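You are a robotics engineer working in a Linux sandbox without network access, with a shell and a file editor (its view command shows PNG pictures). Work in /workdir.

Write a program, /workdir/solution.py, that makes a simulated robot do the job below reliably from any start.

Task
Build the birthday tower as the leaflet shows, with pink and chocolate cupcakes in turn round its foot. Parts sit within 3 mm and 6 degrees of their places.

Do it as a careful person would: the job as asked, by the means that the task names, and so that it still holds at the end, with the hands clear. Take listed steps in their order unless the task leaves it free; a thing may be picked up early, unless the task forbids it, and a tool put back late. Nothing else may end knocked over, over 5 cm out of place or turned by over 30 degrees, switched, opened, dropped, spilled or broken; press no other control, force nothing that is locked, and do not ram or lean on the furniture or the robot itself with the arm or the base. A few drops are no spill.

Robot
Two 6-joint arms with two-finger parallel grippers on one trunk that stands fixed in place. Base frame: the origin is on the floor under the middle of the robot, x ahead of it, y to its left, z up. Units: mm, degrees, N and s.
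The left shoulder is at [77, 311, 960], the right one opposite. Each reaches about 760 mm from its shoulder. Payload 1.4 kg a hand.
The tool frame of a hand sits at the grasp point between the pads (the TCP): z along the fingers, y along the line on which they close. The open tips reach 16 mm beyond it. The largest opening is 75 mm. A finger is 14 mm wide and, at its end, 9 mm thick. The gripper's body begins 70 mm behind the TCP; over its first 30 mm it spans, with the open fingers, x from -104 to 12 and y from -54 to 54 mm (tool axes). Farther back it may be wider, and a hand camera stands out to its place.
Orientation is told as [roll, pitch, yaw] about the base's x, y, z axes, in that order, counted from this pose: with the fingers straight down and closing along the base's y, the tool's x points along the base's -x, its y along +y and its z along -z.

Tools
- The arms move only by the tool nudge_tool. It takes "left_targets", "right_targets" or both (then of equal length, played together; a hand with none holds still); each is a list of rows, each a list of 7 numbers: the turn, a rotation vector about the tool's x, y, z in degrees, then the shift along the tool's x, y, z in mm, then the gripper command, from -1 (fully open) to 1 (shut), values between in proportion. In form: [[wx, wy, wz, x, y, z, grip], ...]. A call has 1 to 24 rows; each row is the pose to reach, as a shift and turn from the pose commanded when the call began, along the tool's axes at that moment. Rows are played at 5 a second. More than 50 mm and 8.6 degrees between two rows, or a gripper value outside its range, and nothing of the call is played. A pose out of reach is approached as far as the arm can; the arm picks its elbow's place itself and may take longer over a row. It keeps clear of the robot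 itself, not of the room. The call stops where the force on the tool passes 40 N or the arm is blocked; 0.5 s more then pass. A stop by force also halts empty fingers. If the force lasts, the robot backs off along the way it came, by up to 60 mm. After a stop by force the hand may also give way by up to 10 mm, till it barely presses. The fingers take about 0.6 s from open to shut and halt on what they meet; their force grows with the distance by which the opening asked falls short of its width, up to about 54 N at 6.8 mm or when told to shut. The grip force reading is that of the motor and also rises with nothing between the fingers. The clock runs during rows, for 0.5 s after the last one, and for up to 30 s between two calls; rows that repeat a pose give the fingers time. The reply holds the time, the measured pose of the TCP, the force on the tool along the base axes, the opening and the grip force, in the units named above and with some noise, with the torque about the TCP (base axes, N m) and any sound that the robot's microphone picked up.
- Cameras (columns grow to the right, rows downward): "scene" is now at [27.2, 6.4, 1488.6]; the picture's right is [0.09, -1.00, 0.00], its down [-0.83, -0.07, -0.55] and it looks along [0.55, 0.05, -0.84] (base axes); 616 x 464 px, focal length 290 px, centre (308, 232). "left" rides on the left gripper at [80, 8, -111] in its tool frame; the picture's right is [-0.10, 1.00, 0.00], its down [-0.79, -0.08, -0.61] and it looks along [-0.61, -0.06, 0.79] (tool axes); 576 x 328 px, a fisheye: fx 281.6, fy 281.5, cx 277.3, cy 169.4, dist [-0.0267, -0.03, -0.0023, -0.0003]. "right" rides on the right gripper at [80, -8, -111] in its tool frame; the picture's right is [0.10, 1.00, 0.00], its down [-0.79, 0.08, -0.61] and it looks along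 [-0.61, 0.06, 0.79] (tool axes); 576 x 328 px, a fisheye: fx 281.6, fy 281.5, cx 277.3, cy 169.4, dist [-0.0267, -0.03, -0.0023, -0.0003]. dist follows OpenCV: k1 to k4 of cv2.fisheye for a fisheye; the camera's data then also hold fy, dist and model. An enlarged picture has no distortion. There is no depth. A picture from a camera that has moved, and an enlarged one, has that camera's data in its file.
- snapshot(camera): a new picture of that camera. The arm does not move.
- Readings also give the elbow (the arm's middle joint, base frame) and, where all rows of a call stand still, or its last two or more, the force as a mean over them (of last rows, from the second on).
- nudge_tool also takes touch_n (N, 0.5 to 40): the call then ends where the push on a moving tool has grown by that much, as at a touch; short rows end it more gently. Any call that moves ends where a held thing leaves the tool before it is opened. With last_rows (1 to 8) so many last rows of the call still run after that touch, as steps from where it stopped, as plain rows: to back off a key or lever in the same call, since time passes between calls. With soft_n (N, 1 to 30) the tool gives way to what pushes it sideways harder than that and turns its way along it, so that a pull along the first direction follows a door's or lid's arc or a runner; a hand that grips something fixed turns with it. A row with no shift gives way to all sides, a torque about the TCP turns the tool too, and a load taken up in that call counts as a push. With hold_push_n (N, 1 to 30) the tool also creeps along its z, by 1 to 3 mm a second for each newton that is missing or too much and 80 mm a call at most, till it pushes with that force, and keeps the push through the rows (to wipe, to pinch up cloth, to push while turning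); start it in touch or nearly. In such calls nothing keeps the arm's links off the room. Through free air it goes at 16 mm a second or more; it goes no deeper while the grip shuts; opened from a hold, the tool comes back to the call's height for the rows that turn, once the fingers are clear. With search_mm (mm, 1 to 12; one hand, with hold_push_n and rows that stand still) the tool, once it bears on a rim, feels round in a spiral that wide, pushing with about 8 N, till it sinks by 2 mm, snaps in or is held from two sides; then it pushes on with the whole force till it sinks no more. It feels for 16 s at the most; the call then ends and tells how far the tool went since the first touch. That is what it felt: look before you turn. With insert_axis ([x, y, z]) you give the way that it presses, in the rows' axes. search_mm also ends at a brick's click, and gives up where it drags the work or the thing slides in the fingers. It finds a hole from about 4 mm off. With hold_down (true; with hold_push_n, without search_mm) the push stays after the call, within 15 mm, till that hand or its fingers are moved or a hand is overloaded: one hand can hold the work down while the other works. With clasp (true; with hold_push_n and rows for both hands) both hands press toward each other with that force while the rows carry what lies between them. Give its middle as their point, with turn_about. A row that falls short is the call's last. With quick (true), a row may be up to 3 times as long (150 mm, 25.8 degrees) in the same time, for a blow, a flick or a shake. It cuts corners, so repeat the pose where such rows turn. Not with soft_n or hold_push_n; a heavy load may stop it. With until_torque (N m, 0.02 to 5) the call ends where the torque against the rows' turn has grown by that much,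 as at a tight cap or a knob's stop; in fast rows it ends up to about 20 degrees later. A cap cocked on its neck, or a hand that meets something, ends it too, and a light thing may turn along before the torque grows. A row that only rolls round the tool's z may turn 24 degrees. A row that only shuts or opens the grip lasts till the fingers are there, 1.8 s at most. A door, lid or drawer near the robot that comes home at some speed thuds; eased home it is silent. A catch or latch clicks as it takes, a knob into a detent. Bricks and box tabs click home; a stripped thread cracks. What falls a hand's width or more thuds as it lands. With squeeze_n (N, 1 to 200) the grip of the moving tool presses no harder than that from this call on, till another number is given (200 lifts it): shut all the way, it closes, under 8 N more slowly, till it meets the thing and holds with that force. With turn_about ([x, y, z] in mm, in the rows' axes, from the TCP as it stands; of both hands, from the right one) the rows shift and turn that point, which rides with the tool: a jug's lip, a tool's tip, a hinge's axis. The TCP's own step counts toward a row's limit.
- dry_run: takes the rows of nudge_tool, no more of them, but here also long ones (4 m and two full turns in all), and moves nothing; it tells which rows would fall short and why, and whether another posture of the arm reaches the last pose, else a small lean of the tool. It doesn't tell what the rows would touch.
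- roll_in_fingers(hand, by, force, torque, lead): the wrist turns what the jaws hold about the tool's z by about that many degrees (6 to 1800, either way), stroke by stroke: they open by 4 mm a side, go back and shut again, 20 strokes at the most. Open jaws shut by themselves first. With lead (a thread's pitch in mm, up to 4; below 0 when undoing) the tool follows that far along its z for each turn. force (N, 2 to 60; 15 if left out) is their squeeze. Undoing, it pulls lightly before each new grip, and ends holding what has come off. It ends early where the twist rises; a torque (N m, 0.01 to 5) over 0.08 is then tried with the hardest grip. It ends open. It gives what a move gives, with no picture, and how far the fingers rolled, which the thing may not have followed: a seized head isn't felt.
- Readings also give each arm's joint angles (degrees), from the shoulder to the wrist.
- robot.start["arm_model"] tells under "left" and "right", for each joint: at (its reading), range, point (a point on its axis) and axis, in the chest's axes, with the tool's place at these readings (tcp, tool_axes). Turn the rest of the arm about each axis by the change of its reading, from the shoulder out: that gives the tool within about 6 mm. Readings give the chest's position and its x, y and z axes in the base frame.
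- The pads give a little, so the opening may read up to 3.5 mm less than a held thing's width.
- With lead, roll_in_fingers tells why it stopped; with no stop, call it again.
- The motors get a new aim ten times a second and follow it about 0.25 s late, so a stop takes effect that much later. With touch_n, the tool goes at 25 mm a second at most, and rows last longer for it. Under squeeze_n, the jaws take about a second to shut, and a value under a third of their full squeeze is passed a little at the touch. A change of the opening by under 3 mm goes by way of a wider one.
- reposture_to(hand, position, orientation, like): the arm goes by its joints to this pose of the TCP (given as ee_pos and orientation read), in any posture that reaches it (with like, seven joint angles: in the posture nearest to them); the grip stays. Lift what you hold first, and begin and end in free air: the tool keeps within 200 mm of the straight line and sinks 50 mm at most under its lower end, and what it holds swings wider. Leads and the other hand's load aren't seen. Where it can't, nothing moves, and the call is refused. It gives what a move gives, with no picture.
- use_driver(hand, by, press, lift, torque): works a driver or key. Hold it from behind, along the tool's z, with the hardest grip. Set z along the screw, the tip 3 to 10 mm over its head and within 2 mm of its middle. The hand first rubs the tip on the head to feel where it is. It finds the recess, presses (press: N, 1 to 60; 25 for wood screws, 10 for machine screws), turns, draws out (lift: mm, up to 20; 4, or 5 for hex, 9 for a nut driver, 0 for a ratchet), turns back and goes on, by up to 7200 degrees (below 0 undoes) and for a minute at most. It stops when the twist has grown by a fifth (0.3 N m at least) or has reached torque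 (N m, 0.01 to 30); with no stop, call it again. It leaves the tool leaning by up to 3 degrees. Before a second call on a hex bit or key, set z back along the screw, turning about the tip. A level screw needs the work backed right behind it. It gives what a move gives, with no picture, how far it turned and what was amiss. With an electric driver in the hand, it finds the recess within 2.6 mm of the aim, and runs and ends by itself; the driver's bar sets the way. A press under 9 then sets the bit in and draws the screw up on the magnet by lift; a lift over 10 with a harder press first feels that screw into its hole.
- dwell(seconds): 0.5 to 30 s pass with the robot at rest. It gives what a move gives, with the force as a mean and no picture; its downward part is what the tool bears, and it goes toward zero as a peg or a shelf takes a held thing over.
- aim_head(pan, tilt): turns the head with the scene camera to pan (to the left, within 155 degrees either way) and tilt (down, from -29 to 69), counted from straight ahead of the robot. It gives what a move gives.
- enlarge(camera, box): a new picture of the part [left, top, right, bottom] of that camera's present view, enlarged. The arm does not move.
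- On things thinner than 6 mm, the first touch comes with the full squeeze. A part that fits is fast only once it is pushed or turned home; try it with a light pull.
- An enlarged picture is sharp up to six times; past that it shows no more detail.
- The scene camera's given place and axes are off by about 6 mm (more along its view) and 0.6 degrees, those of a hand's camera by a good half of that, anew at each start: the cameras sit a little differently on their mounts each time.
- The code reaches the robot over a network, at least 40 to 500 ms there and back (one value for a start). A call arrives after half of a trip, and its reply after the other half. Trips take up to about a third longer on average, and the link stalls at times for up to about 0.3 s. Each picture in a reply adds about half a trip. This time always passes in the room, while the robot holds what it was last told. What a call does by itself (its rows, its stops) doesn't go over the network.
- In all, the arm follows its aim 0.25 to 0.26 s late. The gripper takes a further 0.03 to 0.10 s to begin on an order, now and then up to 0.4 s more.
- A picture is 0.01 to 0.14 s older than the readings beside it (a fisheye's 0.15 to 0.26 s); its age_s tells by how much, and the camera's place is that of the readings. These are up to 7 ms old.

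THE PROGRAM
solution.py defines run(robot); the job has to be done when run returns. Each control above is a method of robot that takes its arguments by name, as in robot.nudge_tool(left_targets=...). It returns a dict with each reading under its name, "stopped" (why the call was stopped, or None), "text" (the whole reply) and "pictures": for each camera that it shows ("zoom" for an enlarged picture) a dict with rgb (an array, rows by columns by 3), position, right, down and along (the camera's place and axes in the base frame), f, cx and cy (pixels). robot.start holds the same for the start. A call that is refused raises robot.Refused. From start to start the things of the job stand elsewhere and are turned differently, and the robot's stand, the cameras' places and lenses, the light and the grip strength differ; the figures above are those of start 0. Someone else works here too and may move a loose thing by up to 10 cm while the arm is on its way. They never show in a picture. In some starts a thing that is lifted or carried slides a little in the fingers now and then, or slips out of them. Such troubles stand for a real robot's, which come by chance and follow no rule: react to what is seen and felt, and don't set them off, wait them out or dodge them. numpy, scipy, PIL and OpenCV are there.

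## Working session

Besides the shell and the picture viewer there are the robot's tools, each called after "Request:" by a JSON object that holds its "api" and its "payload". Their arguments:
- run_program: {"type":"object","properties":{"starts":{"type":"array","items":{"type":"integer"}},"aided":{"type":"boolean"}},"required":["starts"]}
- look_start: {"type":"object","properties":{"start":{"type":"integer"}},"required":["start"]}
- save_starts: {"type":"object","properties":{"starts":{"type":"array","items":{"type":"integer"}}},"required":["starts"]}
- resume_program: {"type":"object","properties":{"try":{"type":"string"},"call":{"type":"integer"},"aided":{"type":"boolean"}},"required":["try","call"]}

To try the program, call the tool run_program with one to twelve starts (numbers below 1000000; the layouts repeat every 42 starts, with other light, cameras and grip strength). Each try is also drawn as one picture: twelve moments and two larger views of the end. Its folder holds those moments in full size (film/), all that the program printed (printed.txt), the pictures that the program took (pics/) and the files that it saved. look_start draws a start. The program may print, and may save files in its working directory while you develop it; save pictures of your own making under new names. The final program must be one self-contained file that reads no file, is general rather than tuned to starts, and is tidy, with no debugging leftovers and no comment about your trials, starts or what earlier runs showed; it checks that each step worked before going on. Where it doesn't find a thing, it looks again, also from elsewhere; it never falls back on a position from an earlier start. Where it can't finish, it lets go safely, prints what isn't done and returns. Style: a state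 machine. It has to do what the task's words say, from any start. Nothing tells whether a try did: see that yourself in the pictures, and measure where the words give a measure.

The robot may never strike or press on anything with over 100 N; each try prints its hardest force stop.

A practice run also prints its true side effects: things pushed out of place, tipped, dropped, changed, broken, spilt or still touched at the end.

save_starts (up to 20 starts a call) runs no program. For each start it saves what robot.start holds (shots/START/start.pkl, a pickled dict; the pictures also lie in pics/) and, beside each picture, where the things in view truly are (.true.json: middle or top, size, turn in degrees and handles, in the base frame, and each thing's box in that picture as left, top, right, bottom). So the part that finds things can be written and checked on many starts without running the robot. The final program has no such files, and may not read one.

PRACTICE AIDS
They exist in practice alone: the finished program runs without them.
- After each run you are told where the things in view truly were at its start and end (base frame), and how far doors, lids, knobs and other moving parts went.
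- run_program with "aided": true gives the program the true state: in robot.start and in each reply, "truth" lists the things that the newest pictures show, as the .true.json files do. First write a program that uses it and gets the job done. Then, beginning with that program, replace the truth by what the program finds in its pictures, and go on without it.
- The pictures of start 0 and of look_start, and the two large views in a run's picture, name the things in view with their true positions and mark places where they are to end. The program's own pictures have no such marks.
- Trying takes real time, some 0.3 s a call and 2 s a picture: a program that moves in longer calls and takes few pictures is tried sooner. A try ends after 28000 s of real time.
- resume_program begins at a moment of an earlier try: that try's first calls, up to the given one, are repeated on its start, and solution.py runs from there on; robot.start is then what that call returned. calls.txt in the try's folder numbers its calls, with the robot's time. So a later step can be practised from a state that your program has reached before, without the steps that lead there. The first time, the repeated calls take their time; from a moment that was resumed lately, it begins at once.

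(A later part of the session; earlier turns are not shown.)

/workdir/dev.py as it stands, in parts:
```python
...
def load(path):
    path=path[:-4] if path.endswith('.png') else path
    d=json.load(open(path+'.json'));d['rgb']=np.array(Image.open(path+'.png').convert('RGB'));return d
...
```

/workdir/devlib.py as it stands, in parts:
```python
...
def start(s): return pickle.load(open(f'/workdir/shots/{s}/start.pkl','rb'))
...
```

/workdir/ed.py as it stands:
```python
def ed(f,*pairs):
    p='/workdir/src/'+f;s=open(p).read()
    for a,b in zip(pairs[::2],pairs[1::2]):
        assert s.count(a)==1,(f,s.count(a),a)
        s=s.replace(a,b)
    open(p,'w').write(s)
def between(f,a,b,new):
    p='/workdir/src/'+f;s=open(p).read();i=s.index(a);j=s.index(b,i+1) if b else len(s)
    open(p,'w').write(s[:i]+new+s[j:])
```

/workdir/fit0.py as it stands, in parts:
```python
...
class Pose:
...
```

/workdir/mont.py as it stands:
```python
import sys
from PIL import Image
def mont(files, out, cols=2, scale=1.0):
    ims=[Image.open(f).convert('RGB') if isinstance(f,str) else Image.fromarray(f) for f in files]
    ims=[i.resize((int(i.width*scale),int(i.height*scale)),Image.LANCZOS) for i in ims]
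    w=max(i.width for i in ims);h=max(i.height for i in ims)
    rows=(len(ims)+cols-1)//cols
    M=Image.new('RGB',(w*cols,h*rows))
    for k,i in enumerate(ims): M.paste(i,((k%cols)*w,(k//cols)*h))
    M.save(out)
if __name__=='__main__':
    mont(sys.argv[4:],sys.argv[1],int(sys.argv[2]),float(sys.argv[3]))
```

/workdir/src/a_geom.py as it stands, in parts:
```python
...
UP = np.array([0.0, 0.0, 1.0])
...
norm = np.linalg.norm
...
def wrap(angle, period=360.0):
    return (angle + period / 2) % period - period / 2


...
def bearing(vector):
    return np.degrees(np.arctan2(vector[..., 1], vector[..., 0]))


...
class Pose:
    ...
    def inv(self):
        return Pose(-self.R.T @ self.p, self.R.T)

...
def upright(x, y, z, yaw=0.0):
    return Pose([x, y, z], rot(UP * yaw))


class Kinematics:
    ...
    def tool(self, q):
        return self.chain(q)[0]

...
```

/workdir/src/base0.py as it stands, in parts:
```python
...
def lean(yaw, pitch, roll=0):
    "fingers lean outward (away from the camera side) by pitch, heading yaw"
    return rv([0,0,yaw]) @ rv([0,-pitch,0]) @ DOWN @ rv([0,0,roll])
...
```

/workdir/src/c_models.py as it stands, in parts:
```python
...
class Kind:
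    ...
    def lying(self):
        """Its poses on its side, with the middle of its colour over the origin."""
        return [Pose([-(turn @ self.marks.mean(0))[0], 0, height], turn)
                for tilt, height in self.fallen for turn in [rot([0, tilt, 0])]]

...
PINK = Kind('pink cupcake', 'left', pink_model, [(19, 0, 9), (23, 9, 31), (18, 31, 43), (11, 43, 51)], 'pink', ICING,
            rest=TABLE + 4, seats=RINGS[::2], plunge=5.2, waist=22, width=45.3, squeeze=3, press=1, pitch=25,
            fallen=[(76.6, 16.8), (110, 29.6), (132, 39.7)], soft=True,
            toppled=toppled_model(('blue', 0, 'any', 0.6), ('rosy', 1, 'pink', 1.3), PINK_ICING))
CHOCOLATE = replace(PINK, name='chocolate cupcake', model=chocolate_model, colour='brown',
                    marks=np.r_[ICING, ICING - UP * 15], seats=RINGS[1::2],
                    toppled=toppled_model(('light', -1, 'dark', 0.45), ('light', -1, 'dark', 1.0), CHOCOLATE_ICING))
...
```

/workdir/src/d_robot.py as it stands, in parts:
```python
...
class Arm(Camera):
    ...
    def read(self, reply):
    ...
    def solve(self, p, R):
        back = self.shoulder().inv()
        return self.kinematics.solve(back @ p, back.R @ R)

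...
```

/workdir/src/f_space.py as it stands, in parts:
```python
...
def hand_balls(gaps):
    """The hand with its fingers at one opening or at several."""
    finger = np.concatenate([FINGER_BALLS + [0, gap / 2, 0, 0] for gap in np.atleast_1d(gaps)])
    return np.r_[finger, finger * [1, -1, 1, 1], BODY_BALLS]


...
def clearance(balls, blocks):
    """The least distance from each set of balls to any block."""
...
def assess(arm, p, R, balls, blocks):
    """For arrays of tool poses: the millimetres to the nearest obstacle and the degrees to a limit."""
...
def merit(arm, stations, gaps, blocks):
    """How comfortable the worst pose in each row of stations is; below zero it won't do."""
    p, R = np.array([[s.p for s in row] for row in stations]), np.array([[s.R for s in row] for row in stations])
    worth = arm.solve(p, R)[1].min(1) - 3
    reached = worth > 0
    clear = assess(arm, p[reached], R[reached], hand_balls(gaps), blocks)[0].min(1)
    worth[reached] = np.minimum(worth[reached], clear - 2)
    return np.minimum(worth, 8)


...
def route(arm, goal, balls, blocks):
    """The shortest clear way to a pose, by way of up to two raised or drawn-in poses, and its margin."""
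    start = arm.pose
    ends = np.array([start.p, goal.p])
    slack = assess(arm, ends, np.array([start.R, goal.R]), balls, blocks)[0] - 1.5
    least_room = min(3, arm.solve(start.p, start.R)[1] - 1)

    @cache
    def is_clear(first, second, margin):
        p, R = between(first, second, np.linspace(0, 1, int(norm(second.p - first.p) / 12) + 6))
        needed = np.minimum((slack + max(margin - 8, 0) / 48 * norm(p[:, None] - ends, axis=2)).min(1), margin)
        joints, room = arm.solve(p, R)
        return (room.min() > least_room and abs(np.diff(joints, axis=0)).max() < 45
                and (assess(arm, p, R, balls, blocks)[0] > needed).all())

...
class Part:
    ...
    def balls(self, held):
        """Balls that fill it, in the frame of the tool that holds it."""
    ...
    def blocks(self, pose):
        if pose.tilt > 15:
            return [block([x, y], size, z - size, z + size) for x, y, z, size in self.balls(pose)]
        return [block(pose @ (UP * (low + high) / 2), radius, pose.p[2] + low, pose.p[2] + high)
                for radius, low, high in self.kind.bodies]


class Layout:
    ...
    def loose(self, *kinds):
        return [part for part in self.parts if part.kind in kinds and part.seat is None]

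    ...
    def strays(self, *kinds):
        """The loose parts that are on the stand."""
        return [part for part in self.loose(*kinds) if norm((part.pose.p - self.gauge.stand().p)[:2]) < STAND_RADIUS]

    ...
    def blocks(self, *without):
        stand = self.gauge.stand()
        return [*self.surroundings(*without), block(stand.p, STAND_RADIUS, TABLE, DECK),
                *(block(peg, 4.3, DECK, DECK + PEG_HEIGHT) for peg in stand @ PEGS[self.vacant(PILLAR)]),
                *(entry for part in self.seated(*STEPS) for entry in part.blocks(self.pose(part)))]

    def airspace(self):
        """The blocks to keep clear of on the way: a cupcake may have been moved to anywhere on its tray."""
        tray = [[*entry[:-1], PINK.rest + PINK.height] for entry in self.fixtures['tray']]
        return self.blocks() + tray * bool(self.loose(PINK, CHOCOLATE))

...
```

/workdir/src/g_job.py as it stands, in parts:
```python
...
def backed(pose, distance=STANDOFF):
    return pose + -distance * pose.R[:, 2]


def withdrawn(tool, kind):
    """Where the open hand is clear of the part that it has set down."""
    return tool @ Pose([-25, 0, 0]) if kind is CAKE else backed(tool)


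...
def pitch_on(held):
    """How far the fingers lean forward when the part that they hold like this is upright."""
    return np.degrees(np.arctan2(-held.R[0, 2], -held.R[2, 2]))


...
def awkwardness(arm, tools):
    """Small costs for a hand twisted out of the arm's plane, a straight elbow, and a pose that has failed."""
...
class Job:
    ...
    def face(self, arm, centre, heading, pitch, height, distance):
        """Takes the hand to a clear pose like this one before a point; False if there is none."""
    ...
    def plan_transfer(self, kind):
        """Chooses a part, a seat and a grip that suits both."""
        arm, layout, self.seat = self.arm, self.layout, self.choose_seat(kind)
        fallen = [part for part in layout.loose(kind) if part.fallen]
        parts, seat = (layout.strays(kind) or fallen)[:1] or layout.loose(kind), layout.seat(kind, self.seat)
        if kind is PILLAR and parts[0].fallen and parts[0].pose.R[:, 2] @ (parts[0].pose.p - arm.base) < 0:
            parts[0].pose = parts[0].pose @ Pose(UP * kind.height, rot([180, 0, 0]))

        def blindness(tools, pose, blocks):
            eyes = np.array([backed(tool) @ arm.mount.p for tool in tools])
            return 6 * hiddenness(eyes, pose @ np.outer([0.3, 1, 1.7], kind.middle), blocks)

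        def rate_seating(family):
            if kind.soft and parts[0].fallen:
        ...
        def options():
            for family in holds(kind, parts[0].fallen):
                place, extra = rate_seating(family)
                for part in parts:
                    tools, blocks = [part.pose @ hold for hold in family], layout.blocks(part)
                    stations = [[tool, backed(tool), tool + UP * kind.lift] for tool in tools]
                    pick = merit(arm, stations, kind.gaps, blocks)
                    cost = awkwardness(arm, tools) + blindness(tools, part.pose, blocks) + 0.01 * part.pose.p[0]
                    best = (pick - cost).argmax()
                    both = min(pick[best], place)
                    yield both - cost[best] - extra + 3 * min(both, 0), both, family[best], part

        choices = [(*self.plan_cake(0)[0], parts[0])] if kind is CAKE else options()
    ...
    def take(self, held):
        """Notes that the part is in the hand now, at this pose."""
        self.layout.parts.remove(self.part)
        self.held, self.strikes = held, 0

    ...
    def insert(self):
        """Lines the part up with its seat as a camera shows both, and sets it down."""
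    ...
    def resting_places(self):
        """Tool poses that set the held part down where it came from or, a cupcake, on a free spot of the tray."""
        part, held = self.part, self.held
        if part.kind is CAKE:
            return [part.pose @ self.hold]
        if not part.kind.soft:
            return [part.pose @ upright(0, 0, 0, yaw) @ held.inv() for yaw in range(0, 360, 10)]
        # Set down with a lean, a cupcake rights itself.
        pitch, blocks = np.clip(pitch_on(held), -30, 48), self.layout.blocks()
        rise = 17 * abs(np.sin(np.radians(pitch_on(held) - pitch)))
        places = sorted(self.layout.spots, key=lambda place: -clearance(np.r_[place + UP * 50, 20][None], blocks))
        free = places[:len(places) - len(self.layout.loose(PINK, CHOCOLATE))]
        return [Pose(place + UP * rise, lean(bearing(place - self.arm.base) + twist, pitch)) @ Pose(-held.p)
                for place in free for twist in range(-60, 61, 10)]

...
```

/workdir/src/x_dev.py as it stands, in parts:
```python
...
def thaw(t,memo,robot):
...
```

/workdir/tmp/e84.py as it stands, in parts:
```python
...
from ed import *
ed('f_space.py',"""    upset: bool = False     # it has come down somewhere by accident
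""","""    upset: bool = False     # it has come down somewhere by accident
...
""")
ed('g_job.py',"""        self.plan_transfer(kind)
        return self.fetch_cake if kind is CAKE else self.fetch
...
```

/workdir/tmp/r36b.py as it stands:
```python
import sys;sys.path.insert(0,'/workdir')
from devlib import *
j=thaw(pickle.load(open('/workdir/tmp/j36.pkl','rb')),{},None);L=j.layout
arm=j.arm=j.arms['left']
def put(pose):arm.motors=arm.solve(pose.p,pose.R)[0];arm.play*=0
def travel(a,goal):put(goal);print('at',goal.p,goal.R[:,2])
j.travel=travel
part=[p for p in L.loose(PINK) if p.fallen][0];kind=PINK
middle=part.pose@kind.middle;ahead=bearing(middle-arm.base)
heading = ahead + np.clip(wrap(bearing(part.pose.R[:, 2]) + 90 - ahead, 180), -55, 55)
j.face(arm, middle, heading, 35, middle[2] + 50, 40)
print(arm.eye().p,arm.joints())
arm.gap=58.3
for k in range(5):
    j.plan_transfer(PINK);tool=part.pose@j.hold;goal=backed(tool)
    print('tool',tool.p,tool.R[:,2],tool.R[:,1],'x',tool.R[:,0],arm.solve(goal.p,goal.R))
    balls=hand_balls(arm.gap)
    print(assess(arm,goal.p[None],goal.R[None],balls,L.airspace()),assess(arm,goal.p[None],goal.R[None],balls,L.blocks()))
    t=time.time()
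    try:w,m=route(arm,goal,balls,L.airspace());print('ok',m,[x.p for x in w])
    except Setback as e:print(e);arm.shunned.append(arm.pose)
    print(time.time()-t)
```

```bash
cd /workdir; export OMP_NUM_THREADS=1; python3 - <<'E'
from ed import *
ed('f_space.py', "    reached = worth > 0\n", "    reached = worth > -8\n",
 """    ends = np.array([start.p, goal.p])
    slack = assess(arm, ends, np.array([start.R, goal.R]), balls, blocks)[0] - 1.5
    least_room = min(3, arm.solve(start.p, start.R)[1] - 1)
""", """    ends = np.array([start.p, goal.p])
    slack, (room_here, room_there) = assess(arm, ends, np.array([start.R, goal.R]), balls, blocks)
    slack, least_room = slack - 1.5, min(3, room_here - 1, max(room_there - 1, 0))
""")
ed('g_job.py', """                    pick = merit(arm, stations, kind.gaps, blocks)
""", """                    pick = merit(arm, stations, kind.gaps, blocks)
                    if kind.soft and part.upset:
                        # A finger may edge aside the cupcakes among which this one has come down.
                        firm = merit(arm, stations, kind.gaps, layout.blocks(*layout.loose(PINK, CHOCOLATE)))
                        pick = np.minimum(firm, np.maximum(pick, pick / 5))
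""")
E
python3 tmp/r36b.py | head -12
cat > tmp/r36d.py <<'E'
import sys;sys.path.insert(0,'/workdir')
from devlib import *
import devlib
devlib.note=lambda *a:None
rng=np.random.default_rng(int(sys.argv[1]));T=time.time()
while time.time()-T<float(sys.argv[2]):
    j=thaw(pickle.load(open('/workdir/tmp/j36.pkl','rb')),{},None);L=j.layout;L.fixtures['counter']=[]
    arm=j.arm=j.arms['left'];arm.gap=58.3
    def put(pose):arm.motors=arm.solve(pose.p,pose.R)[0];arm.play*=0
    j.travel=lambda a,g:put(g)
    part=[p for p in L.loose(PINK) if p.fallen][0];kind=PINK;part.pose=upright(407,250,744,0)
    off=np.array([rng.uniform(-70,50),rng.uniform(-20,100),0]);cups=L.loose(PINK,CHOCOLATE)
    for c in cups:c.pose=c.pose+off
    L.spots=L.spots+off;L.fixtures['tray'][0][0]+=off[0];L.fixtures['tray'][0][1]+=off[1]
    order=sorted(L.loose(PINK),key=lambda p:p.pose.p[0]);k=rng.integers(3)
    for p in order[:k]:L.parts.remove(p)
    part=order[k];part.upset=True;home=part.pose.p
    while True:
        pose=upright(*(home[:2]+rng.normal(0,28,2)),744,rng.uniform(0,360))@kind.lying[rng.choice(3,p=[.7,.15,.15])]
        others=[e for c in L.loose(PINK,CHOCOLATE) if c is not part for e in c.blocks(c.pose)]
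        c=clearance(part.balls(pose),others)
        if c>-3:break
    part.pose=pose
    middle=part.pose@kind.middle;ahead=bearing(middle-arm.base)
    heading = ahead + np.clip(wrap(bearing(part.pose.R[:, 2]) + 90 - ahead, 180), -55, 55)
    put(Pose([240,540,1020],lean(45,15)))
    f=j.face(arm, middle, heading, 35, middle[2] + 50, 40)
    msg='mid %s tilt %.0f axis %.0f gap %.0f face %d'%(middle[:2].round(),pose.tilt,bearing(pose.R[:,2]),c,f)
    try:
        j.plan_transfer(PINK);tool=part.pose@j.hold;goal=backed(tool);balls=hand_balls(arm.gap)
        cl,room=assess(arm,tool.p[None],tool.R[None],hand_balls(kind.gaps),L.blocks(part))
        msg+=' | pitch %.0f clear %.1f room %.0f'%(pitch_on(j.hold.inv()),cl[0],room[0])
        w,m=route(arm,goal,balls,L.airspace());msg+=' route %s'%m
        put(tool+UP*kind.lift);j.take(j.hold.inv());arm.gap=43
        tools=j.resting_places();st=[[t,withdrawn(t,kind),t+UP*kind.lift] for t in tools]
        worth=merit(arm,st,kind.gaps,L.blocks());b=(worth-awkwardness(arm,tools)-[0.01*norm(t.p-arm.base) for t in tools]).argmax()
        msg+=' | back %.1f'%worth[b]
        w,m=route(arm,tools[b]+UP*kind.lift,np.r_[hand_balls(43),part.balls(j.held)],L.airspace());msg+=' route %s'%m
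    except Setback as e:msg+=' FAIL '+str(e)
    print(msg,flush=True)
E
python3 tmp/r36d.py 1 45 > tmp/d1.txt & python3 tmp/r36d.py 2 45 > tmp/d2.txt; wait; cat tmp/d1.txt tmp/d2.txt
```

```text
at [375.84 248.25 847.02] [ 0.19 -0.54 -0.82]
[339.93 371.34 891.93] [ -0.78  10.65 126.49  30.    57.16 -67.17]
plan pink cupcake [414.06 211.47 760.6 ] 1 -2.47 -35.0
tool [389.54 210.63 769.94] [ 0.65  0.02 -0.76] [-0.03  1.   -0.  ] x [-0.76 -0.03 -0.65] (array([ 22.63,   5.25, 151.43, -14.44, 105.63,  19.28]), np.float64(18.574821669168102))
(array([-3.]), array([18.57])) (array([20.03]), array([18.57]))
ok 20 [array([375.84, 248.25, 847.02]), array([357.14, 209.54, 808.01]), array([357.14, 209.54, 808.01])]
0.07517504692077637
plan pink cupcake [414.06 211.47 760.6 ] 1 -2.47 -35.0
tool [389.54 210.63 769.94] [ 0.65  0.02 -0.76] [-0.03  1.   -0.  ] x [-0.76 -0.03 -0.65] (array([ 22.63,   5.25, 151.43, -14.44, 105.63,  19.28]), np.float64(18.574821669168102))
(array([-3.]), array([18.57])) (array([20.03]), array([18.57]))
ok 20 [array([375.84, 248.25, 847.02]), array([357.14, 209.54, 808.01]), array([357.14, 209.54, 808.01])]
0.07878899574279785
mid [374. 363.] tilt 110 axis 152 gap 45 face 1 | pitch -55 clear 3.8 room 16 route 10 | back 4.9 route 20
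mid [408. 300.] tilt 77 axis -166 gap 4 face 1 | pitch -30 clear 9.3 room 19 route 20 | back -1.2 route 20
mid [429. 245.] tilt 77 axis 73 gap 9 face 1 | pitch 65 clear 9.9 room 46 route 20 | back 8.0 route 20
mid [523. 212.] tilt 110 axis -14 gap 1 face 1 FAIL no grip on a pink cupcake has room
mid [571. 323.] tilt 110 axis -136 gap 40 face 1 FAIL no grip on a pink cupcake has room
mid [425. 313.] tilt 77 axis -147 gap 11 face 1 | pitch -50 clear 8.8 room 45 route 20 | back 4.5 route 20
mid [586. 280.] tilt 77 axis -65 gap 22 face 1 | pitch 75 clear -2.2 room 30 route 20 | back 8.0 route 20
mid [515. 150.] tilt 132 axis 29 gap 20 face 1 FAIL no grip on a pink cupcake has room
mid [440. 347.] tilt 110 axis -128 gap 32 face 1 | pitch -55 clear 3.8 room 35 route 20 | back 3.2 route 20
mid [493. 197.] tilt 132 axis -70 gap 15 face 1 FAIL no grip on a pink cupcake has room
mid [408. 172.] tilt 77 axis -41 gap 13 face 1 | pitch 65 clear 9.9 room 29 route 20 | back 8.0 route 20
mid [462. 274.] tilt 110 axis 23 gap 1 face 1 FAIL no grip on a pink cupcake has room
mid [534. 282.] tilt 77 axis 143 gap 7 face 1 | pitch -30 clear 9.3 room 58 route 20 | back 0.8 route 20
mid [315. 267.] tilt 110 axis 137 gap 33 face 1 | pitch -55 clear 3.2 room 10 route 10 | back -2.3 route 20
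mid [573. 280.] tilt 77 axis 123 gap 32 face 1 | pitch -35 clear 9.1 room 52 route 20 | back -3.3 route 20
mid [551. 331.] tilt 77 axis 26 gap 4 face 1 | pitch 75 clear 0.6 room 14 route 20 | back 8.0 route 20
mid [589. 297.] tilt 77 axis -121 gap 21 face 1 | pitch -30 clear 9.3 room 45 route 20 | back 1.8 route 20
mid [380. 323.] tilt 110 axis -10 gap 34 face 1 FAIL no grip on a pink cupcake has room
mid [590. 285.] tilt 77 axis -180 gap 7 face 1 | pitch -30 clear -6.7 room 66 route 20 | back 3.0 route 20
mid [464. 184.] tilt 77 axis -77 gap 15 face 1 | pitch 60 clear 9.7 room 24 route 20 | back 8.0 route 20
mid [554. 294.] tilt 110 axis 106 gap 3 face 1 | pitch -55 clear -11.7 room 33 route 20 | back -1.0 route 20
mid [325. 294.] tilt 110 axis 83 gap 10 face 1 | pitch 75 clear 11.0 room 49 route 20 | back 8.0 route 20
mid [414. 327.] tilt 77 axis 111 gap 4 face 1 | pitch -30 clear -8.7 room 25 route 20 | back 5.6 route 20
mid [535. 174.] tilt 77 axis -179 gap 14 face 1 | pitch -40 clear 8.9 room 68 route 20 | back -5.5 route 20
mid [540. 311.] tilt 77 axis -0 gap 7 face 1 FAIL no grip on a pink cupcake has room
mid [426. 295.] tilt 110 axis 131 gap 22 face 1 | pitch -55 clear 3.8 room 33 route 20 | back -0.1 route 20
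mid [426. 222.] tilt 132 axis -142 gap 11 face 1 FAIL no grip on a pink cupcake has room
mid [508. 186.] tilt 77 axis 90 gap 28 face 1 | pitch -50 clear 8.8 room 40 route 20 | back -0.3 route 20
mid [526. 190.] tilt 77 axis 12 gap 26 face 1 | pitch 75 clear 5.1 room 19 route 20 | back 8.0 route 20
mid [551. 272.] tilt 77 axis 56 gap 11 face 1 | pitch 70 clear -4.7 room 37 route 20 | back 8.0 route 20
mid [512. 278.] tilt 132 axis -15 gap 4 face 1 FAIL no grip on a pink cupcake has room
mid [362. 320.] tilt 77 axis 8 gap 45 face 1 | pitch 55 clear 12.3 room 26 route 20 | back 8.0 route 20
mid [540. 214.] tilt 77 axis 104 gap 7 face 1 | pitch -30 clear 9.3 room 43 route 20 | back -7.5 route 20
mid [468. 236.] tilt 77 axis 155 gap -1 face 1 | pitch -55 clear 5.0 room 62 route 20 | back 0.4 route 20
mid [347. 288.] tilt 77 axis 149 gap 35 face 1 | pitch -35 clear 9.1 room 13 route 20 | back -5.5 route 20
mid [424. 239.] tilt 77 axis 22 gap 9 face 1 | pitch 55 clear -3.4 room 25 route 20 | back 8.0 route 20
mid [612. 301.] tilt 132 axis 122 gap 17 face 1 FAIL no grip on a pink cupcake has room
mid [459.  78.] tilt 77 axis 42 gap 45 face 1 | pitch 60 clear 0.5 room 59 route 20 | back 8.0 route 20
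mid [543. 259.] tilt 77 axis -111 gap 31 face 1 | pitch -40 clear 8.9 room 38 route 20 | back -6.8 route 20
mid [410. 164.] tilt 77 axis 60 gap 20 face 1 | pitch -55 clear 8.8 room 15 route 20 | back -4.6 route 20
mid [534. 274.] tilt 77 axis -12 gap 5 face 1 | pitch 75 clear -2.8 room 12 route 20 | back 8.0 route 20
mid [524. 155.] tilt 77 axis -137 gap 11 face 1 | pitch -35 clear 9.1 room 50 route 20 | back -7.7 route 20
mid [485. 238.] tilt 77 axis 19 gap 4 face 1 | pitch 75 clear 9.9 room 33 route 20 | back 8.0 route 20
mid [412. 213.] tilt 77 axis 21 gap 32 face 1 | pitch 70 clear 9.8 room 39 route 20 | back 8.0 route 20
mid [332. 222.] tilt 77 axis -70 gap 17 face 1 | pitch 75 clear 8.8 room 46 route 20 | back 8.0 route 20
mid [398. 342.] tilt 110 axis -70 gap 8 face 1 FAIL no grip on a pink cupcake has room
mid [490. 160.] tilt 77 axis -172 gap 14 face 1 | pitch -30 clear 2.5 room 48 route 20 | back 2.5 route 20
mid [376. 269.] tilt 77 axis -31 gap 45 face 1 | pitch 75 clear 9.9 room 52 route 20 | back 8.0 route 20
mid [460. 120.] tilt 77 axis 179 gap 24 face 1 | pitch -30 clear 9.3 room 44 route 20 | back -8.4 route 20
mid [521. 129.] tilt 77 axis -27 gap 23 face 1 FAIL no grip on a pink cupcake has room
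mid [375. 247.] tilt 77 axis -98 gap 14 face 1 | pitch 70 clear 9.8 room 41 route 20 | back 8.0 route 20
mid [473. 270.] tilt 77 axis 54 gap 1 face 1 | pitch 75 clear 6.1 room 40 route 20 | back 8.0 route 20
mid [443. 255.] tilt 77 axis 141 gap 7 face 1 | pitch -30 clear -1.5 room 38 route 20 | back -3.5 route 20
mid [465. 210.] tilt 132 axis 115 gap 16 face 1 FAIL no grip on a pink cupcake has room
mid [579. 302.] tilt 77 axis 146 gap 4 face 1 | pitch -30 clear 0.8 room 55 route 20 | back 2.0 route 20
mid [407. 349.] tilt 110 axis -139 gap 31 face 1 | pitch -55 clear 3.8 room 20 route 20 | back 3.4 route 20
mid [452. 258.] tilt 77 axis 36 gap 6 face 1 | pitch 75 clear 1.1 room 32 route 20 | back 8.0 route 20
mid [506. 228.] tilt 132 axis 139 gap 7 face 1 FAIL no grip on a pink cupcake has room
mid [534. 318.] tilt 77 axis 65 gap 1 face 1 | pitch 60 clear -6.6 room 34 route 20 | back 8.0 route 20
mid [455. 115.] tilt 77 axis 162 gap 4 face 1 | pitch -40 clear 0.5 room 50 route 20 | back -4.2 route 20
mid [494. 196.] tilt 77 axis -138 gap 14 face 1 | pitch -30 clear 9.3 room 46 route 20 | back -2.0 route 20
mid [642. 254.] tilt 77 axis 15 gap -1 face 1 FAIL no grip on a pink cupcake has room
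mid [420. 333.] tilt 77 axis -62 gap 45 face 1 | pitch 75 clear 9.9 room 49 route 20 | back 8.0 route 20
mid [307. 384.] tilt 77 axis 18 gap 45 face 1 | pitch 60 clear 9.7 room 38 route 20 | back 8.0 route 20
mid [455. 185.] tilt 77 axis 159 gap 26 face 1 | pitch -40 clear 8.9 room 43 route 20 | back -1.8 route 20
mid [409. 285.] tilt 77 axis 21 gap 36 face 1 | pitch 75 clear 9.9 room 47 route 20 | back 8.0 route 20
mid [534. 350.] tilt 132 axis -119 gap 15 face 1 FAIL no grip on a pink cupcake has room
mid [447. 307.] tilt 77 axis -139 gap 18 face 1 | pitch -40 clear 8.6 room 45 route 20 | back 2.3 route 20
mid [357. 337.] tilt 77 axis -63 gap 45 face 1 | pitch 75 clear 9.9 room 48 route 20 | back 8.0 route 20
mid [495. 198.] tilt 110 axis 168 gap 16 face 1 | pitch -55 clear 3.2 room 36 route 20 | back -2.1 route 20
mid [375. 329.] tilt 77 axis -148 gap 3 face 1 | pitch -35 clear 9.1 room 19 route 20 | back 6.5 route 20
mid [605. 337.] tilt 77 axis 141 gap 1 face 1 | pitch -30 clear 1.9 room 46 route 10 | back 4.4 route 20
mid [474. 295.] tilt 77 axis 93 gap 13 face 1 | pitch -35 clear -1.6 room 16 route 20 | back -1.3 route 20
mid [512. 309.] tilt 77 axis -174 gap 13 face 1 | pitch -50 clear 8.8 room 67 route 20 | back 0.5 route 20
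mid [352. 314.] tilt 110 axis 5 gap 25 face 1 FAIL no grip on a pink cupcake has room
mid [569. 332.] tilt 77 axis 85 gap 21 face 1 | pitch -50 clear 2.1 room 12 route 20 | back 4.2 route 20
mid [585. 290.] tilt 77 axis -39 gap 43 face 1 FAIL no grip on a pink cupcake has room
mid [555. 235.] tilt 110 axis 65 gap -2 face 1 | pitch 75 clear -8.1 room 17 route 20 | back 8.0 route 20
mid [357. 269.] tilt 77 axis -96 gap 45 face 1 | pitch -45 clear 8.8 room 17 route 20 | back -4.3 route 20
mid [505. 327.] tilt 77 axis 55 gap 26 face 1 | pitch 75 clear 5.6 room 32 route 20 | back 8.0 route 20
mid [574. 343.] tilt 77 axis 61 gap 28 face 1 | pitch 75 clear 5.1 room 14 route 20 | back 8.0 route 20
mid [502. 318.] tilt 77 axis 177 gap 45 face 1 | pitch -30 clear 9.3 room 41 route 20 | back -4.3 route 20
mid [510. 216.] tilt 77 axis 57 gap 0 face 1 | pitch 50 clear -9.8 room 30 route 20 | back 8.0 route 20
mid [419. 130.] tilt 77 axis 165 gap 27 face 1 | pitch -35 clear 9.1 room 35 route 20 | back -1.0 route 20
mid [360. 236.] tilt 77 axis 116 gap 10 face 1 | pitch -30 clear 9.3 room 25 route 20 | back -6.7 route 20
mid [557. 235.] tilt 77 axis -88 gap 9 face 1 | pitch 55 clear -5.1 room 34 route 20 | back 8.0 route 20
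mid [475. 155.] tilt 77 axis -172 gap 16 face 1 | pitch -35 clear 9.1 room 50 route 20 | back -6.4 route 20
mid [369. 282.] tilt 77 axis -20 gap 45 face 1 | pitch 70 clear 9.8 room 45 route 20 | back 7.8 route 20
mid [502. 241.] tilt 77 axis 167 gap 4 face 1 | pitch -45 clear 6.6 room 59 route 20 | back -2.7 route 20
mid [509. 258.] tilt 77 axis 137 gap 32 face 1 | pitch -40 clear 8.9 room 62 route 20 | back -1.7 route 20
mid [483. 195.] tilt 110 axis -17 gap 14 face 1 FAIL no grip on a pink cupcake has room
mid [526. 295.] tilt 77 axis 124 gap 10 face 1 | pitch -35 clear 2.4 room 51 route 20 | back 4.7 route 20
mid [326. 252.] tilt 110 axis -122 gap 45 face 0 | pitch 75 clear 7.5 room 32 route 20 | back 8.0 route 20
mid [512. 166.] tilt 77 axis -40 gap 9 face 1 | pitch 75 clear 0.6 room 28 route 20 | back 8.0 route 20
mid [520. 320.] tilt 77 axis -79 gap 20 face 1 | pitch -50 clear 4.0 room 11 route 20 | back 2.9 route 20
mid [395. 354.] tilt 77 axis 51 gap 45 face 1 | pitch 55 clear 10.1 room 27 route 20 | back 8.0 route 20
mid [485. 247.] tilt 77 axis -102 gap 6 face 1 | pitch -55 clear -1.0 room 29 route 20 | back 0.1 route 20
mid [391. 288.] tilt 77 axis -45 gap 16 face 1 | pitch 65 clear -2.9 room 40 route 20 | back 7.9 route 20
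mid [434. 280.] tilt 132 axis -43 gap 13 face 1 FAIL no grip on a pink cupcake has room
mid [446. 186.] tilt 110 axis 80 gap 10 face 1 | pitch -55 clear 3.2 room 16 route 20 | back -4.0 route 20
mid [527. 274.] tilt 77 axis -95 gap 1 face 1 | pitch -35 clear 9.1 room 18 route 20 | back -1.9 route 20
mid [407. 171.] tilt 77 axis 85 gap 25 face 1 | pitch -45 clear 8.8 room 37 route 20 | back 4.6 route 20
mid [383. 260.] tilt 132 axis 88 gap 38 face 1 FAIL no grip on a pink cupcake has room
mid [498. 234.] tilt 77 axis -137 gap -1 face 1 | pitch -30 clear -11.2 room 46 route 20 | back -1.7 route 20
mid [301. 325.] tilt 77 axis 19 gap 45 face 1 | pitch 60 clear 9.9 room 42 route 20 | back 8.0 route 20
mid [589. 233.] tilt 132 axis 53 gap 30 face 1 FAIL no grip on a pink cupcake has room
```

```bash
cd /workdir; export OMP_NUM_THREADS=1; cp src/g_job.py tmp/g_job_before.py; python3 - <<'E'
from ed import *
ed('g_job.py', """        fallen = [part for part in layout.loose(kind) if part.fallen]
        parts, seat = (layout.strays(kind) or fallen)[:1] or layout.loose(kind), layout.seat(kind, self.seat)
""", """        fallen = [part for part in layout.loose(kind) if part.fallen][:1]
        standing = [part for part in layout.loose(kind) if not part.fallen]
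        # A toppled cupcake waits till the others of its sort have made room.
        parts = layout.strays(kind)[:1] or (standing or fallen if kind.soft else fallen or standing)
        seat = layout.seat(kind, self.seat)
""")
E
python3 - <<'E'
s=open('/workdir/tmp/r36d.py').read()
s=s.replace("    try:\n        j.plan_transfer(PINK);","""    try:
        while len(L.loose(PINK))>1:
            j.plan_transfer(PINK);t=j.part.pose@j.hold
            msg+=' [%.0f]'%assess(arm,t.p[None],t.R[None],hand_balls(kind.gaps),L.blocks(j.part))[0][0];L.parts.remove(j.part)
        j.plan_transfer(PINK);""").replace("rng.choice(3,p=[.7,.15,.15])","rng.choice(2,p=[.85,.15])")
open('/workdir/tmp/r36e.py','w').write(s)
E
python3 tmp/r36e.py 1 55 > tmp/d1.txt & python3 tmp/r36e.py 2 55 > tmp/d2.txt; wait; cat tmp/d1.txt tmp/d2.txt | sed 's/route 20//g;s/face 1//'
```

```text
mid [374. 363.] tilt 77 axis 152 gap 45  [9] [9] [9] | pitch -30 clear 9.3 room 21  | back 5.2 
mid [408. 300.] tilt 77 axis -166 gap 4  [9] [9] [9] | pitch -30 clear 9.3 room 19  | back -1.2 
mid [429. 245.] tilt 77 axis 73 gap 9  [9] [9] [9] | pitch 65 clear 9.9 room 46  | back 8.0 
mid [523. 212.] tilt 77 axis -14 gap 1  [9] [9] | pitch 75 clear -4.5 room 12  | back 8.0 
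mid [571. 323.] tilt 77 axis -136 gap 40  [9] | pitch -40 clear 8.9 room 57  | back -5.2 
mid [425. 313.] tilt 77 axis -147 gap 11  [9] [9] [9] | pitch -50 clear 8.8 room 45  | back 4.5 
mid [586. 280.] tilt 77 axis -65 gap 22  [9] | pitch 75 clear -2.2 room 30  | back 8.0 
mid [513. 149.] tilt 110 axis 29 gap 21  [9] [9] FAIL no grip on a pink cupcake has room
mid [440. 348.] tilt 77 axis -128 gap 32  [9] [9] [9] | pitch -30 clear 9.3 room 39  | back 1.7 
mid [492. 200.] tilt 110 axis -70 gap 11  [9] [9] | pitch 75 clear -6.7 room 15  | back 8.0 
mid [375. 247.] tilt 77 axis -98 gap 14  [9] [9] | pitch 70 clear 9.8 room 41  | back 8.0 
mid [473. 270.] tilt 77 axis 54 gap 1  [9] | pitch 75 clear 6.1 room 40  | back 8.0 
mid [443. 255.] tilt 77 axis 141 gap 7  [9] [9] [9] | pitch -30 clear -1.5 room 38  | back -3.5 
mid [466. 207.] tilt 110 axis 115 gap 14  [9] [9] FAIL no grip on a pink cupcake has room
mid [579. 302.] tilt 77 axis 146 gap 4  [9] | pitch -30 clear 9.3 room 60  | back 2.0 
mid [407. 349.] tilt 77 axis -139 gap 31  [9] [9] [9] | pitch -30 clear 9.3 room 25  | back 4.2 
mid [452. 258.] tilt 77 axis 36 gap 6  [9] [9] | pitch 75 clear 1.1 room 32  | back 8.0 
mid [509. 226.] tilt 110 axis 139 gap 8  [9] [9] | pitch -55 clear -10.9 room 45  | back -1.7 
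mid [534. 318.] tilt 77 axis 65 gap 1  [9] | pitch 60 clear -6.6 room 34  | back 8.0 
mid [455. 115.] tilt 77 axis 162 gap 4  [9] [9] | pitch -40 clear 0.5 room 50  | back -4.2 
mid [494. 196.] tilt 77 axis -138 gap 14  [9] [9] | pitch -30 clear 9.3 room 46  | back -2.0 
mid [642. 254.] tilt 77 axis 15 gap -1  [7] FAIL no grip on a pink cupcake has room
mid [420. 333.] tilt 77 axis -62 gap 45  [9] [9] [9] | pitch 75 clear 9.9 room 49  | back 8.0 
```

View /workdir/runs/073_start34/film.png

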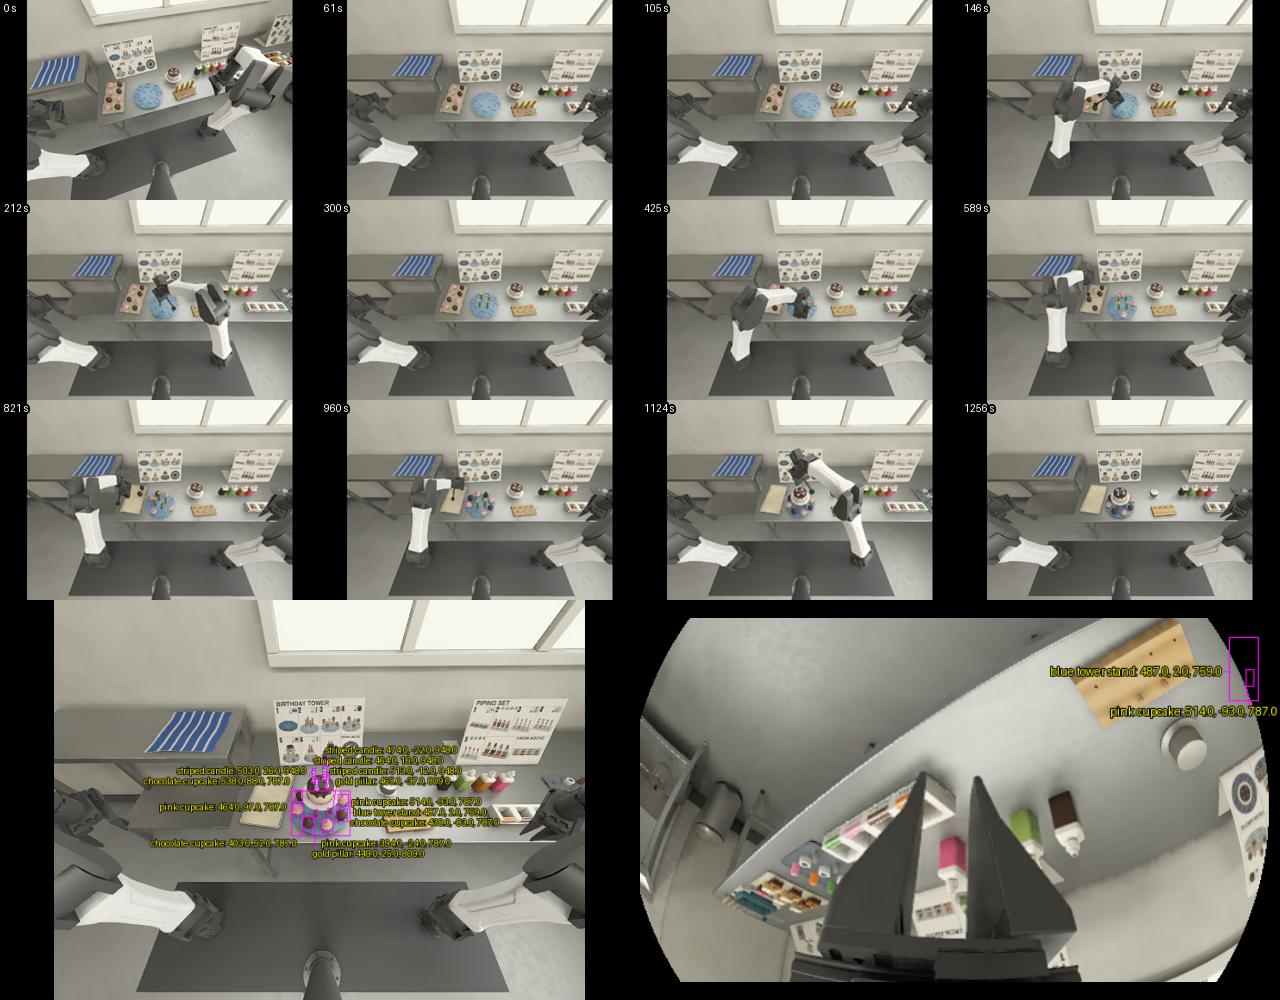

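```bash
cd /workdir; export OMP_NUM_THREADS=1; cat > tmp/r36f.py <<'E'
import sys;sys.path.insert(0,'/workdir')
from devlib import *
import devlib
devlib.note=lambda *a:None
for off in ([0,0,0],[-70,40,0],[50,-20,0],[40,60,0],[-40,180,0]):
  for gone in (1,4):
    j=thaw(pickle.load(open('/workdir/tmp/j36.pkl','rb')),{},None);L=j.layout;L.fixtures['counter']=[]
    arm=j.arm=j.arms['left'];kind=PINK;off=np.array(off)
    part=[p for p in L.loose(PINK) if p.fallen][0];part.pose=upright(407,250,744,0)
    for c in L.loose(PINK,CHOCOLATE):c.pose=c.pose+off
    L.spots=L.spots+off;L.fixtures['tray'][0][0]+=off[0];L.fixtures['tray'][0][1]+=off[1]
    order=sorted(L.loose(PINK),key=lambda p:p.pose.p[0])
    for p in (order if gone==4 else order[1:2]):L.parts.remove(p)
    blocks=L.blocks();places=sorted(L.spots,key=lambda place:-clearance(np.r_[place+UP*50,20][None],blocks))[:gone]
    out=[]
    for hp in (-30,-45):
      held=(Pose(UP*22,lean(0,hp))@Pose(-5*UP)).inv()
      for pitch,tw in ((-30,60),(-30,120),(-20,120),(-10,120)):
        rise=17*abs(np.sin(np.radians(hp-pitch)))
        tools=[Pose(pl+UP*rise,lean(bearing(pl-arm.base)+t,pitch))@Pose(-held.p) for pl in places for t in range(-tw,tw+1,10)]
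        w=merit(arm,[[t,withdrawn(t,kind),t+UP*kind.lift] for t in tools],kind.gaps,blocks)
        b=(w-awkwardness(arm,tools)).argmax();out.append('%5.1f(%4d)'%(w[b],-tw+10*(b%(tw//5+1))))
    print(off,gone,*out)
E
python3 tmp/r36f.py
```

```text
[0 0 0] 1 -38.0( -60)   4.3( -80)   8.0( -80)   8.0( -60) -35.0( -60)   7.8( -80)   8.0( -80)   8.0( -60)
[0 0 0] 4  -8.0(  60)   8.0(  90)   8.0( -80)   8.0( -60)  -5.3(  60)   8.0(  80)   8.0( -80)   8.0( -60)
[-70  40   0] 1   6.0( -60)   8.0( -70)   8.0( -60)   8.0( -50)   7.4( -60)   8.0( -70)   8.0( -60)   8.0( -50)
[-70  40   0] 4   6.0( -60)   8.0( -70)   8.0( -60)   7.9(   0)   7.4( -60)   8.0( -70)   8.0( -60)   8.0(   0)
[ 50 -20   0] 1 -81.9( -60)  -2.1(-100)   6.3( -90)   8.0( -90) -78.6( -60)   0.2( -90)   7.3( -90)   8.0(-100)
[ 50 -20   0] 4  -9.0(  60)   8.0(  90)   8.0(  80)   8.0(  70)  -5.7(  60)   8.0(  80)   8.0(  80)   8.0(  70)
[40 60  0] 1 -58.0( -60)   8.0( -90)   8.0( -90)   8.0( -80) -54.8( -60)   8.0( -90)   8.0( -90)   8.0( -80)
[40 60  0] 4   0.1(  60)   8.0(  80)   8.0(  70)   8.0(  60)   0.5(  60)   8.0(  70)   8.0(  70)   8.0(  50)
[-40 180   0] 1  -8.5( -50)   8.0( -90)   8.0( -90)   8.0( -10)  -6.7( -60)   8.0( -90)   8.0( -80)   8.0( -10)
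[-40 180   0] 4   8.0(  60)   8.0(  60)   8.0(  50)   8.0( -10)   8.0(  60)   8.0(  60)   8.0(  50)   8.0( -10)
```

```bash
cd /workdir; export OMP_NUM_THREADS=1; python3 - <<'E'
from ed import *
ed('g_job.py', "for place in free for twist in range(-60, 61, 10)]", "for place in free for twist in range(-100, 101, 10)]")
E
for d in runs/069_* runs/071_*; do grep -H " stand \(left\|right\|scene\) 0\.[0-6]" $d/notes.txt; done | cut -c1-150; sed -n '/^class Sighting/,$p' src/b_view.py; sed -n '/^def best_sighting/,/^def /p' src/*.py | head -30
```

```text
runs/069_start100/notes.txt:56 118 stand right 0.68 [ 0.37  1.16  0.01  0.09  0.16 -0.01]
runs/069_start104/notes.txt:31 62 stand right 0.61 [ 1.82 -0.77 -0.55 -0.23 -0.38 -0.24]
runs/069_start104/notes.txt:70 149 stand right 0.64 [-0.16  0.87  1.62  0.1  -0.09 -0.09]
runs/069_start104/notes.txt:88 182 stand right 0.65 [ 0.12  0.13  0.47  0.21 -0.09  0.17]
runs/069_start104/notes.txt:104 212 stand right 0.59 [-0.25  0.31  0.24 -0.04 -0.2  -0.29]
runs/069_start104/notes.txt:119 241 stand right 0.68 [ 0.47 -0.44 -0.26 -0.11  0.01  0.1 ]
runs/069_start105/notes.txt:28 67 stand right 0.69 [ 3.51  4.91 10.75  1.02 -1.67 -0.78]
runs/069_start105/notes.txt:31 73 stand right 0.67 [ 0.11  0.01 -2.38 -0.19  0.06 -0.13]
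runs/069_start105/notes.txt:76 180 stand right 0.55 [ 1.06  0.56  1.3   0.07 -0.3   0.08]
runs/069_start105/notes.txt:98 223 stand right 0.58 [ 0.98 -0.42  0.4   0.22 -0.07  0.14]
runs/069_start105/notes.txt:121 268 stand right 0.56 [ 0.18 -0.23  0.67  0.02 -0.19 -0.32]
runs/069_start105/notes.txt:140 302 stand right 0.66 [ 0.05  0.03  0.28 -0.04  0.07 -0.12]
runs/069_start108/notes.txt:142 266 stand right 0.67 [ 0.29  0.16 -0.92 -0.14 -0.16 -0.24]
runs/069_start108/notes.txt:328 568 stand left 0.68 [-1.12  1.22  0.21  0.25  0.05  0.5 ]
runs/069_start108/notes.txt:337 579 stand left 0.64 [ 1.36  2.46  2.01  0.14 -0.06  0.61]
runs/069_start108/notes.txt:535 917 stand scene 0.3 [-1.1  -0.79  0.59  0.84 -0.04  0.  ]
runs/069_start111/notes.txt:48 104 stand left 0.17 [ -8.2   -9.11   2.93   7.84 -14.93   4.96]
runs/069_start91/notes.txt:26 57 stand right 0.66 [-0.11 11.01  3.19  1.45 -1.84 -0.82]
runs/069_start91/notes.txt:29 62 stand right 0.59 [ 1.78 -0.55 -1.17 -0.04 -0.   -0.21]
runs/069_start91/notes.txt:35 77 stand right 0.65 [ 0.31 -2.34 -0.97 -0.51 -0.15 -0.01]
runs/069_start91/notes.txt:68 151 stand right 0.54 [ 0.94  0.39  1.59 -0.04 -0.2  -0.13]
runs/069_start91/notes.txt:89 189 stand right 0.61 [-0.33 -0.73 -0.08  0.12  0.07  0.19]
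runs/069_start91/notes.txt:107 221 stand right 0.56 [-0.8  -0.45 -0.2  -0.15 -0.08 -0.28]
runs/069_start91/notes.txt:125 251 stand right 0.65 [ 0.5   0.27 -0.21  0.03 -0.14  0.06]
runs/069_start94/notes.txt:73 164 stand right 0.64 [ 1.31  1.05  1.2   0.01 -0.26  0.04]
runs/069_start94/notes.txt:133 280 stand right 0.68 [ 1.06  0.33  0.53  0.26 -0.13  0.1 ]
runs/069_start94/notes.txt:144 296 stand right 0.67 [ 0.62 -0.    0.07  0.2  -0.02  0.16]
runs/069_start97/notes.txt:31 62 stand right 0.58 [ 0.07 -0.3  -0.35 -0.13 -0.01 -0.01]
runs/069_start97/notes.txt:37 76 stand right 0.66 [-2.82 -0.38 -2.37 -0.52  0.19  0.33]
runs/069_start97/notes.txt:50 106 stand left 0.13 [-3.23 15.89 -0.29  5.99  6.89  2.26]
runs/069_start97/notes.txt:70 152 stand right 0.55 [ 0.03  0.55  0.95  0.28 -0.02 -0.06]
runs/069_start97/notes.txt:89 186 stand right 0.51 [ 0.36  0.33  0.15  0.33 -0.08  0.19]
runs/069_start97/notes.txt:106 217 stand right 0.53 [ 0.43 -0.15  0.35 -0.03 -0.23 -0.25]
runs/069_start97/notes.txt:125 249 stand right 0.62 [ 0.74  0.55  0.18  0.11 -0.13  0.15]
runs/069_start97/notes.txt:459 851 stand scene 0.41 [-0.19  0.31 -0.02 -0.06  0.1  -0.05]
runs/071_start89/notes.txt:32 66 stand right 0.67 [-0.08  1.05 -0.06 -0.13  0.34  0.01]
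runs/071_start89/notes.txt:71 156 stand right 0.66 [ 2.01  1.71  1.2   0.1  -0.23  0.19]
runs/071_start89/notes.txt:93 191 stand right 0.69 [ 2.05  1.   -0.09  0.23 -0.13  0.14]
runs/071_start89/notes.txt:116 226 stand right 0.59 [-0.38 -0.19  0.4  -0.04 -0.22 -0.23]
runs/071_start89/notes.txt:132 249 stand right 0.64 [-0.33  0.21 -0.03  0.05 -0.01 -0.02]
runs/071_start90/notes.txt:29 66 stand right 0.68 [-13.74  -5.73  -3.77   1.26   4.09  -4.52]
runs/071_start90/notes.txt:32 72 stand right 0.63 [ 0.28 -0.17 -1.73 -0.17  0.32 -0.16]
runs/071_start90/notes.txt:71 170 stand right 0.59 [ 0.31 -0.38  1.07  0.03 -0.15 -0.06]
runs/071_start90/notes.txt:89 204 stand right 0.61 [ 0.83 -0.18 -0.36  0.15 -0.07  0.2 ]
runs/071_start90/notes.txt:109 238 stand right 0.55 [-0.04  0.06  0.22  0.01 -0.23 -0.23]
runs/071_start90/notes.txt:128 268 stand right 0.65 [ 1.14 -0.9  -0.05  0.06 -0.01 -0.19]
runs/071_start92/notes.txt:79 186 stand right 0.65 [ 0.04  2.28  0.84  0.39 -0.12  0.08]
runs/071_start92/notes.txt:115 257 stand right 0.67 [-0.13  0.84  0.07  0.04 -0.15 -0.11]
runs/071_start92/notes.txt:138 299 stand right 0.66 [ 0.02  0.   -0.39 -0.19 -0.04  0.05]
runs/071_start92/notes.txt:481 996 stand scene 0.48 [ 5.97 -2.6  -7.6   0.96 -0.05  0.79]
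runs/071_start93/notes.txt:31 64 stand right 0.69 [-0.37  0.53 -1.6   0.11  0.5  -0.18]
runs/071_start93/notes.txt:79 165 stand right 0.65 [ 0.31  1.2   1.88  0.18 -0.18 -0.15]
runs/071_start93/notes.txt:125 236 stand right 0.64 [-0.14  0.53  0.26  0.04 -0.2  -0.21]
runs/071_start93/notes.txt:144 265 stand right 0.69 [ 0.19  0.12 -0.25 -0.01 -0.01 -0.  ]
runs/071_start93/notes.txt:488 862 stand left 0.68 [-0.55 -0.18  0.01  0.14 -0.06 -0.11]
runs/071_start93/notes.txt:556 991 stand left 0.64 [ 0.7   0.14  0.48  0.04 -0.06  0.09]
runs/071_start93/notes.txt:579 1038 stand scene 0.56 [ 2.51 -0.29 -2.63  0.23  0.41  0.03]
runs/071_start96/notes.txt:488 1112 stand left 0.53 [ 1.07  2.52 10.85  1.74 -6.12  1.1 ]
runs/071_start98/notes.txt:113 271 stand right 0.67 [-0.19  0.29  0.14 -0.01 -0.08 -0.04]
runs/071_start99/notes.txt:105 218 stand right 0.63 [ 0.6   0.69 -0.06  0.2  -0.27 -0.15]
class Sighting:
    """A model's pose fitted to a view, held near `prior` by the spreads in `slack`.

    `share` tells how much of the visible outline lies on edges, `information` how firmly the
    picture alone fixes the pose.
    """

    def __init__(self, view, model, pose, slack, reaches=(8, 5, 3, 2), prior=None):
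        prior = prior or pose
        stiffness = np.diag(np.asarray(slack, float) ** -2) if np.ndim(slack) == 1 else np.linalg.inv(slack)
        for reach in reaches:
            outline = Outline(view, model, pose)
            found, strength = outline.trace(max(reach, int(2 * outline.stray.max())))
            for narrowing in 0.7 ** np.arange(4):
                points = pose @ outline.points
                pixels = view.project(points)
                miss = ((found - pixels) * outline.normals).sum(1)
                slope = np.stack([((view.project(points + d) - pixels) * outline.normals).sum(1)
                                  for d in np.eye(3) * 0.01], 1) / 0.01
                slope = np.c_[slope, np.radians(np.cross(points - pose.p, slope))]
                width = np.maximum(outline.stray, 0.45 * reach * narrowing)
                weight = strength * (0.7 / outline.stray) / (1 + (miss / width) ** 2) ** 2
                self.information = slope.T @ (slope * weight[:, None])
                pull = slope.T @ (weight * miss) + stiffness @ pose.step_to(prior)
                pose = pose.moved(np.linalg.solve(self.information + stiffness, pull))
        self.pose, self.outline = pose, outline
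        self.met = (abs(miss) < 1.9 * outline.stray) & (strength > 0)
        self.share = self.met.sum() / max(view.shows(outline.pixels).sum(), 0.2 * len(miss))


def grid(reach, step):
    """Level shifts that fill a disc."""
    ticks = np.arange(-(reach // step), reach // step + 1) * step
    shifts = np.stack([*np.meshgrid(ticks, ticks), np.zeros((len(ticks),) * 2)], -1).reshape(-1, 3)
    return shifts[norm(shifts, axis=1) <= reach]


def sweep(view, model, guess, reach, step, turns=(0,), count=3, plane=np.eye(3)):
    """The poses near a guess, shifted by up to `reach` and turned in a plane, at which the outline matches best."""
    shifts, ranked = grid(reach, step) @ plane.T, []
    for turn in turns:
        pose = guess.moved(np.r_[0, 0, 0, plane[:, 2] * turn])
        outline = Outline(view, model, pose)
        scores = outline.match(pose @ outline.points + shifts[:, None], 0.5 * step * view.scale(guess.p) + 0.8)
        for _ in range(count):
            best = scores.argmax()
            ranked.append((scores[best], pose + shifts[best]))
            scores[norm(shifts - shifts[best], axis=1) < 2.5 * step] = 0
    return [pose for _, pose in sorted(ranked, key=lambda entry: -entry[0])[:count]]


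def best_sighting(view, model, guesses, slack, reaches=(8, 5, 3, 2)):
    return max((Sighting(view, model, guess, slack, reaches) for guess in guesses), key=lambda s: s.share)


def ranged(view, pose, prior, doubts):
```

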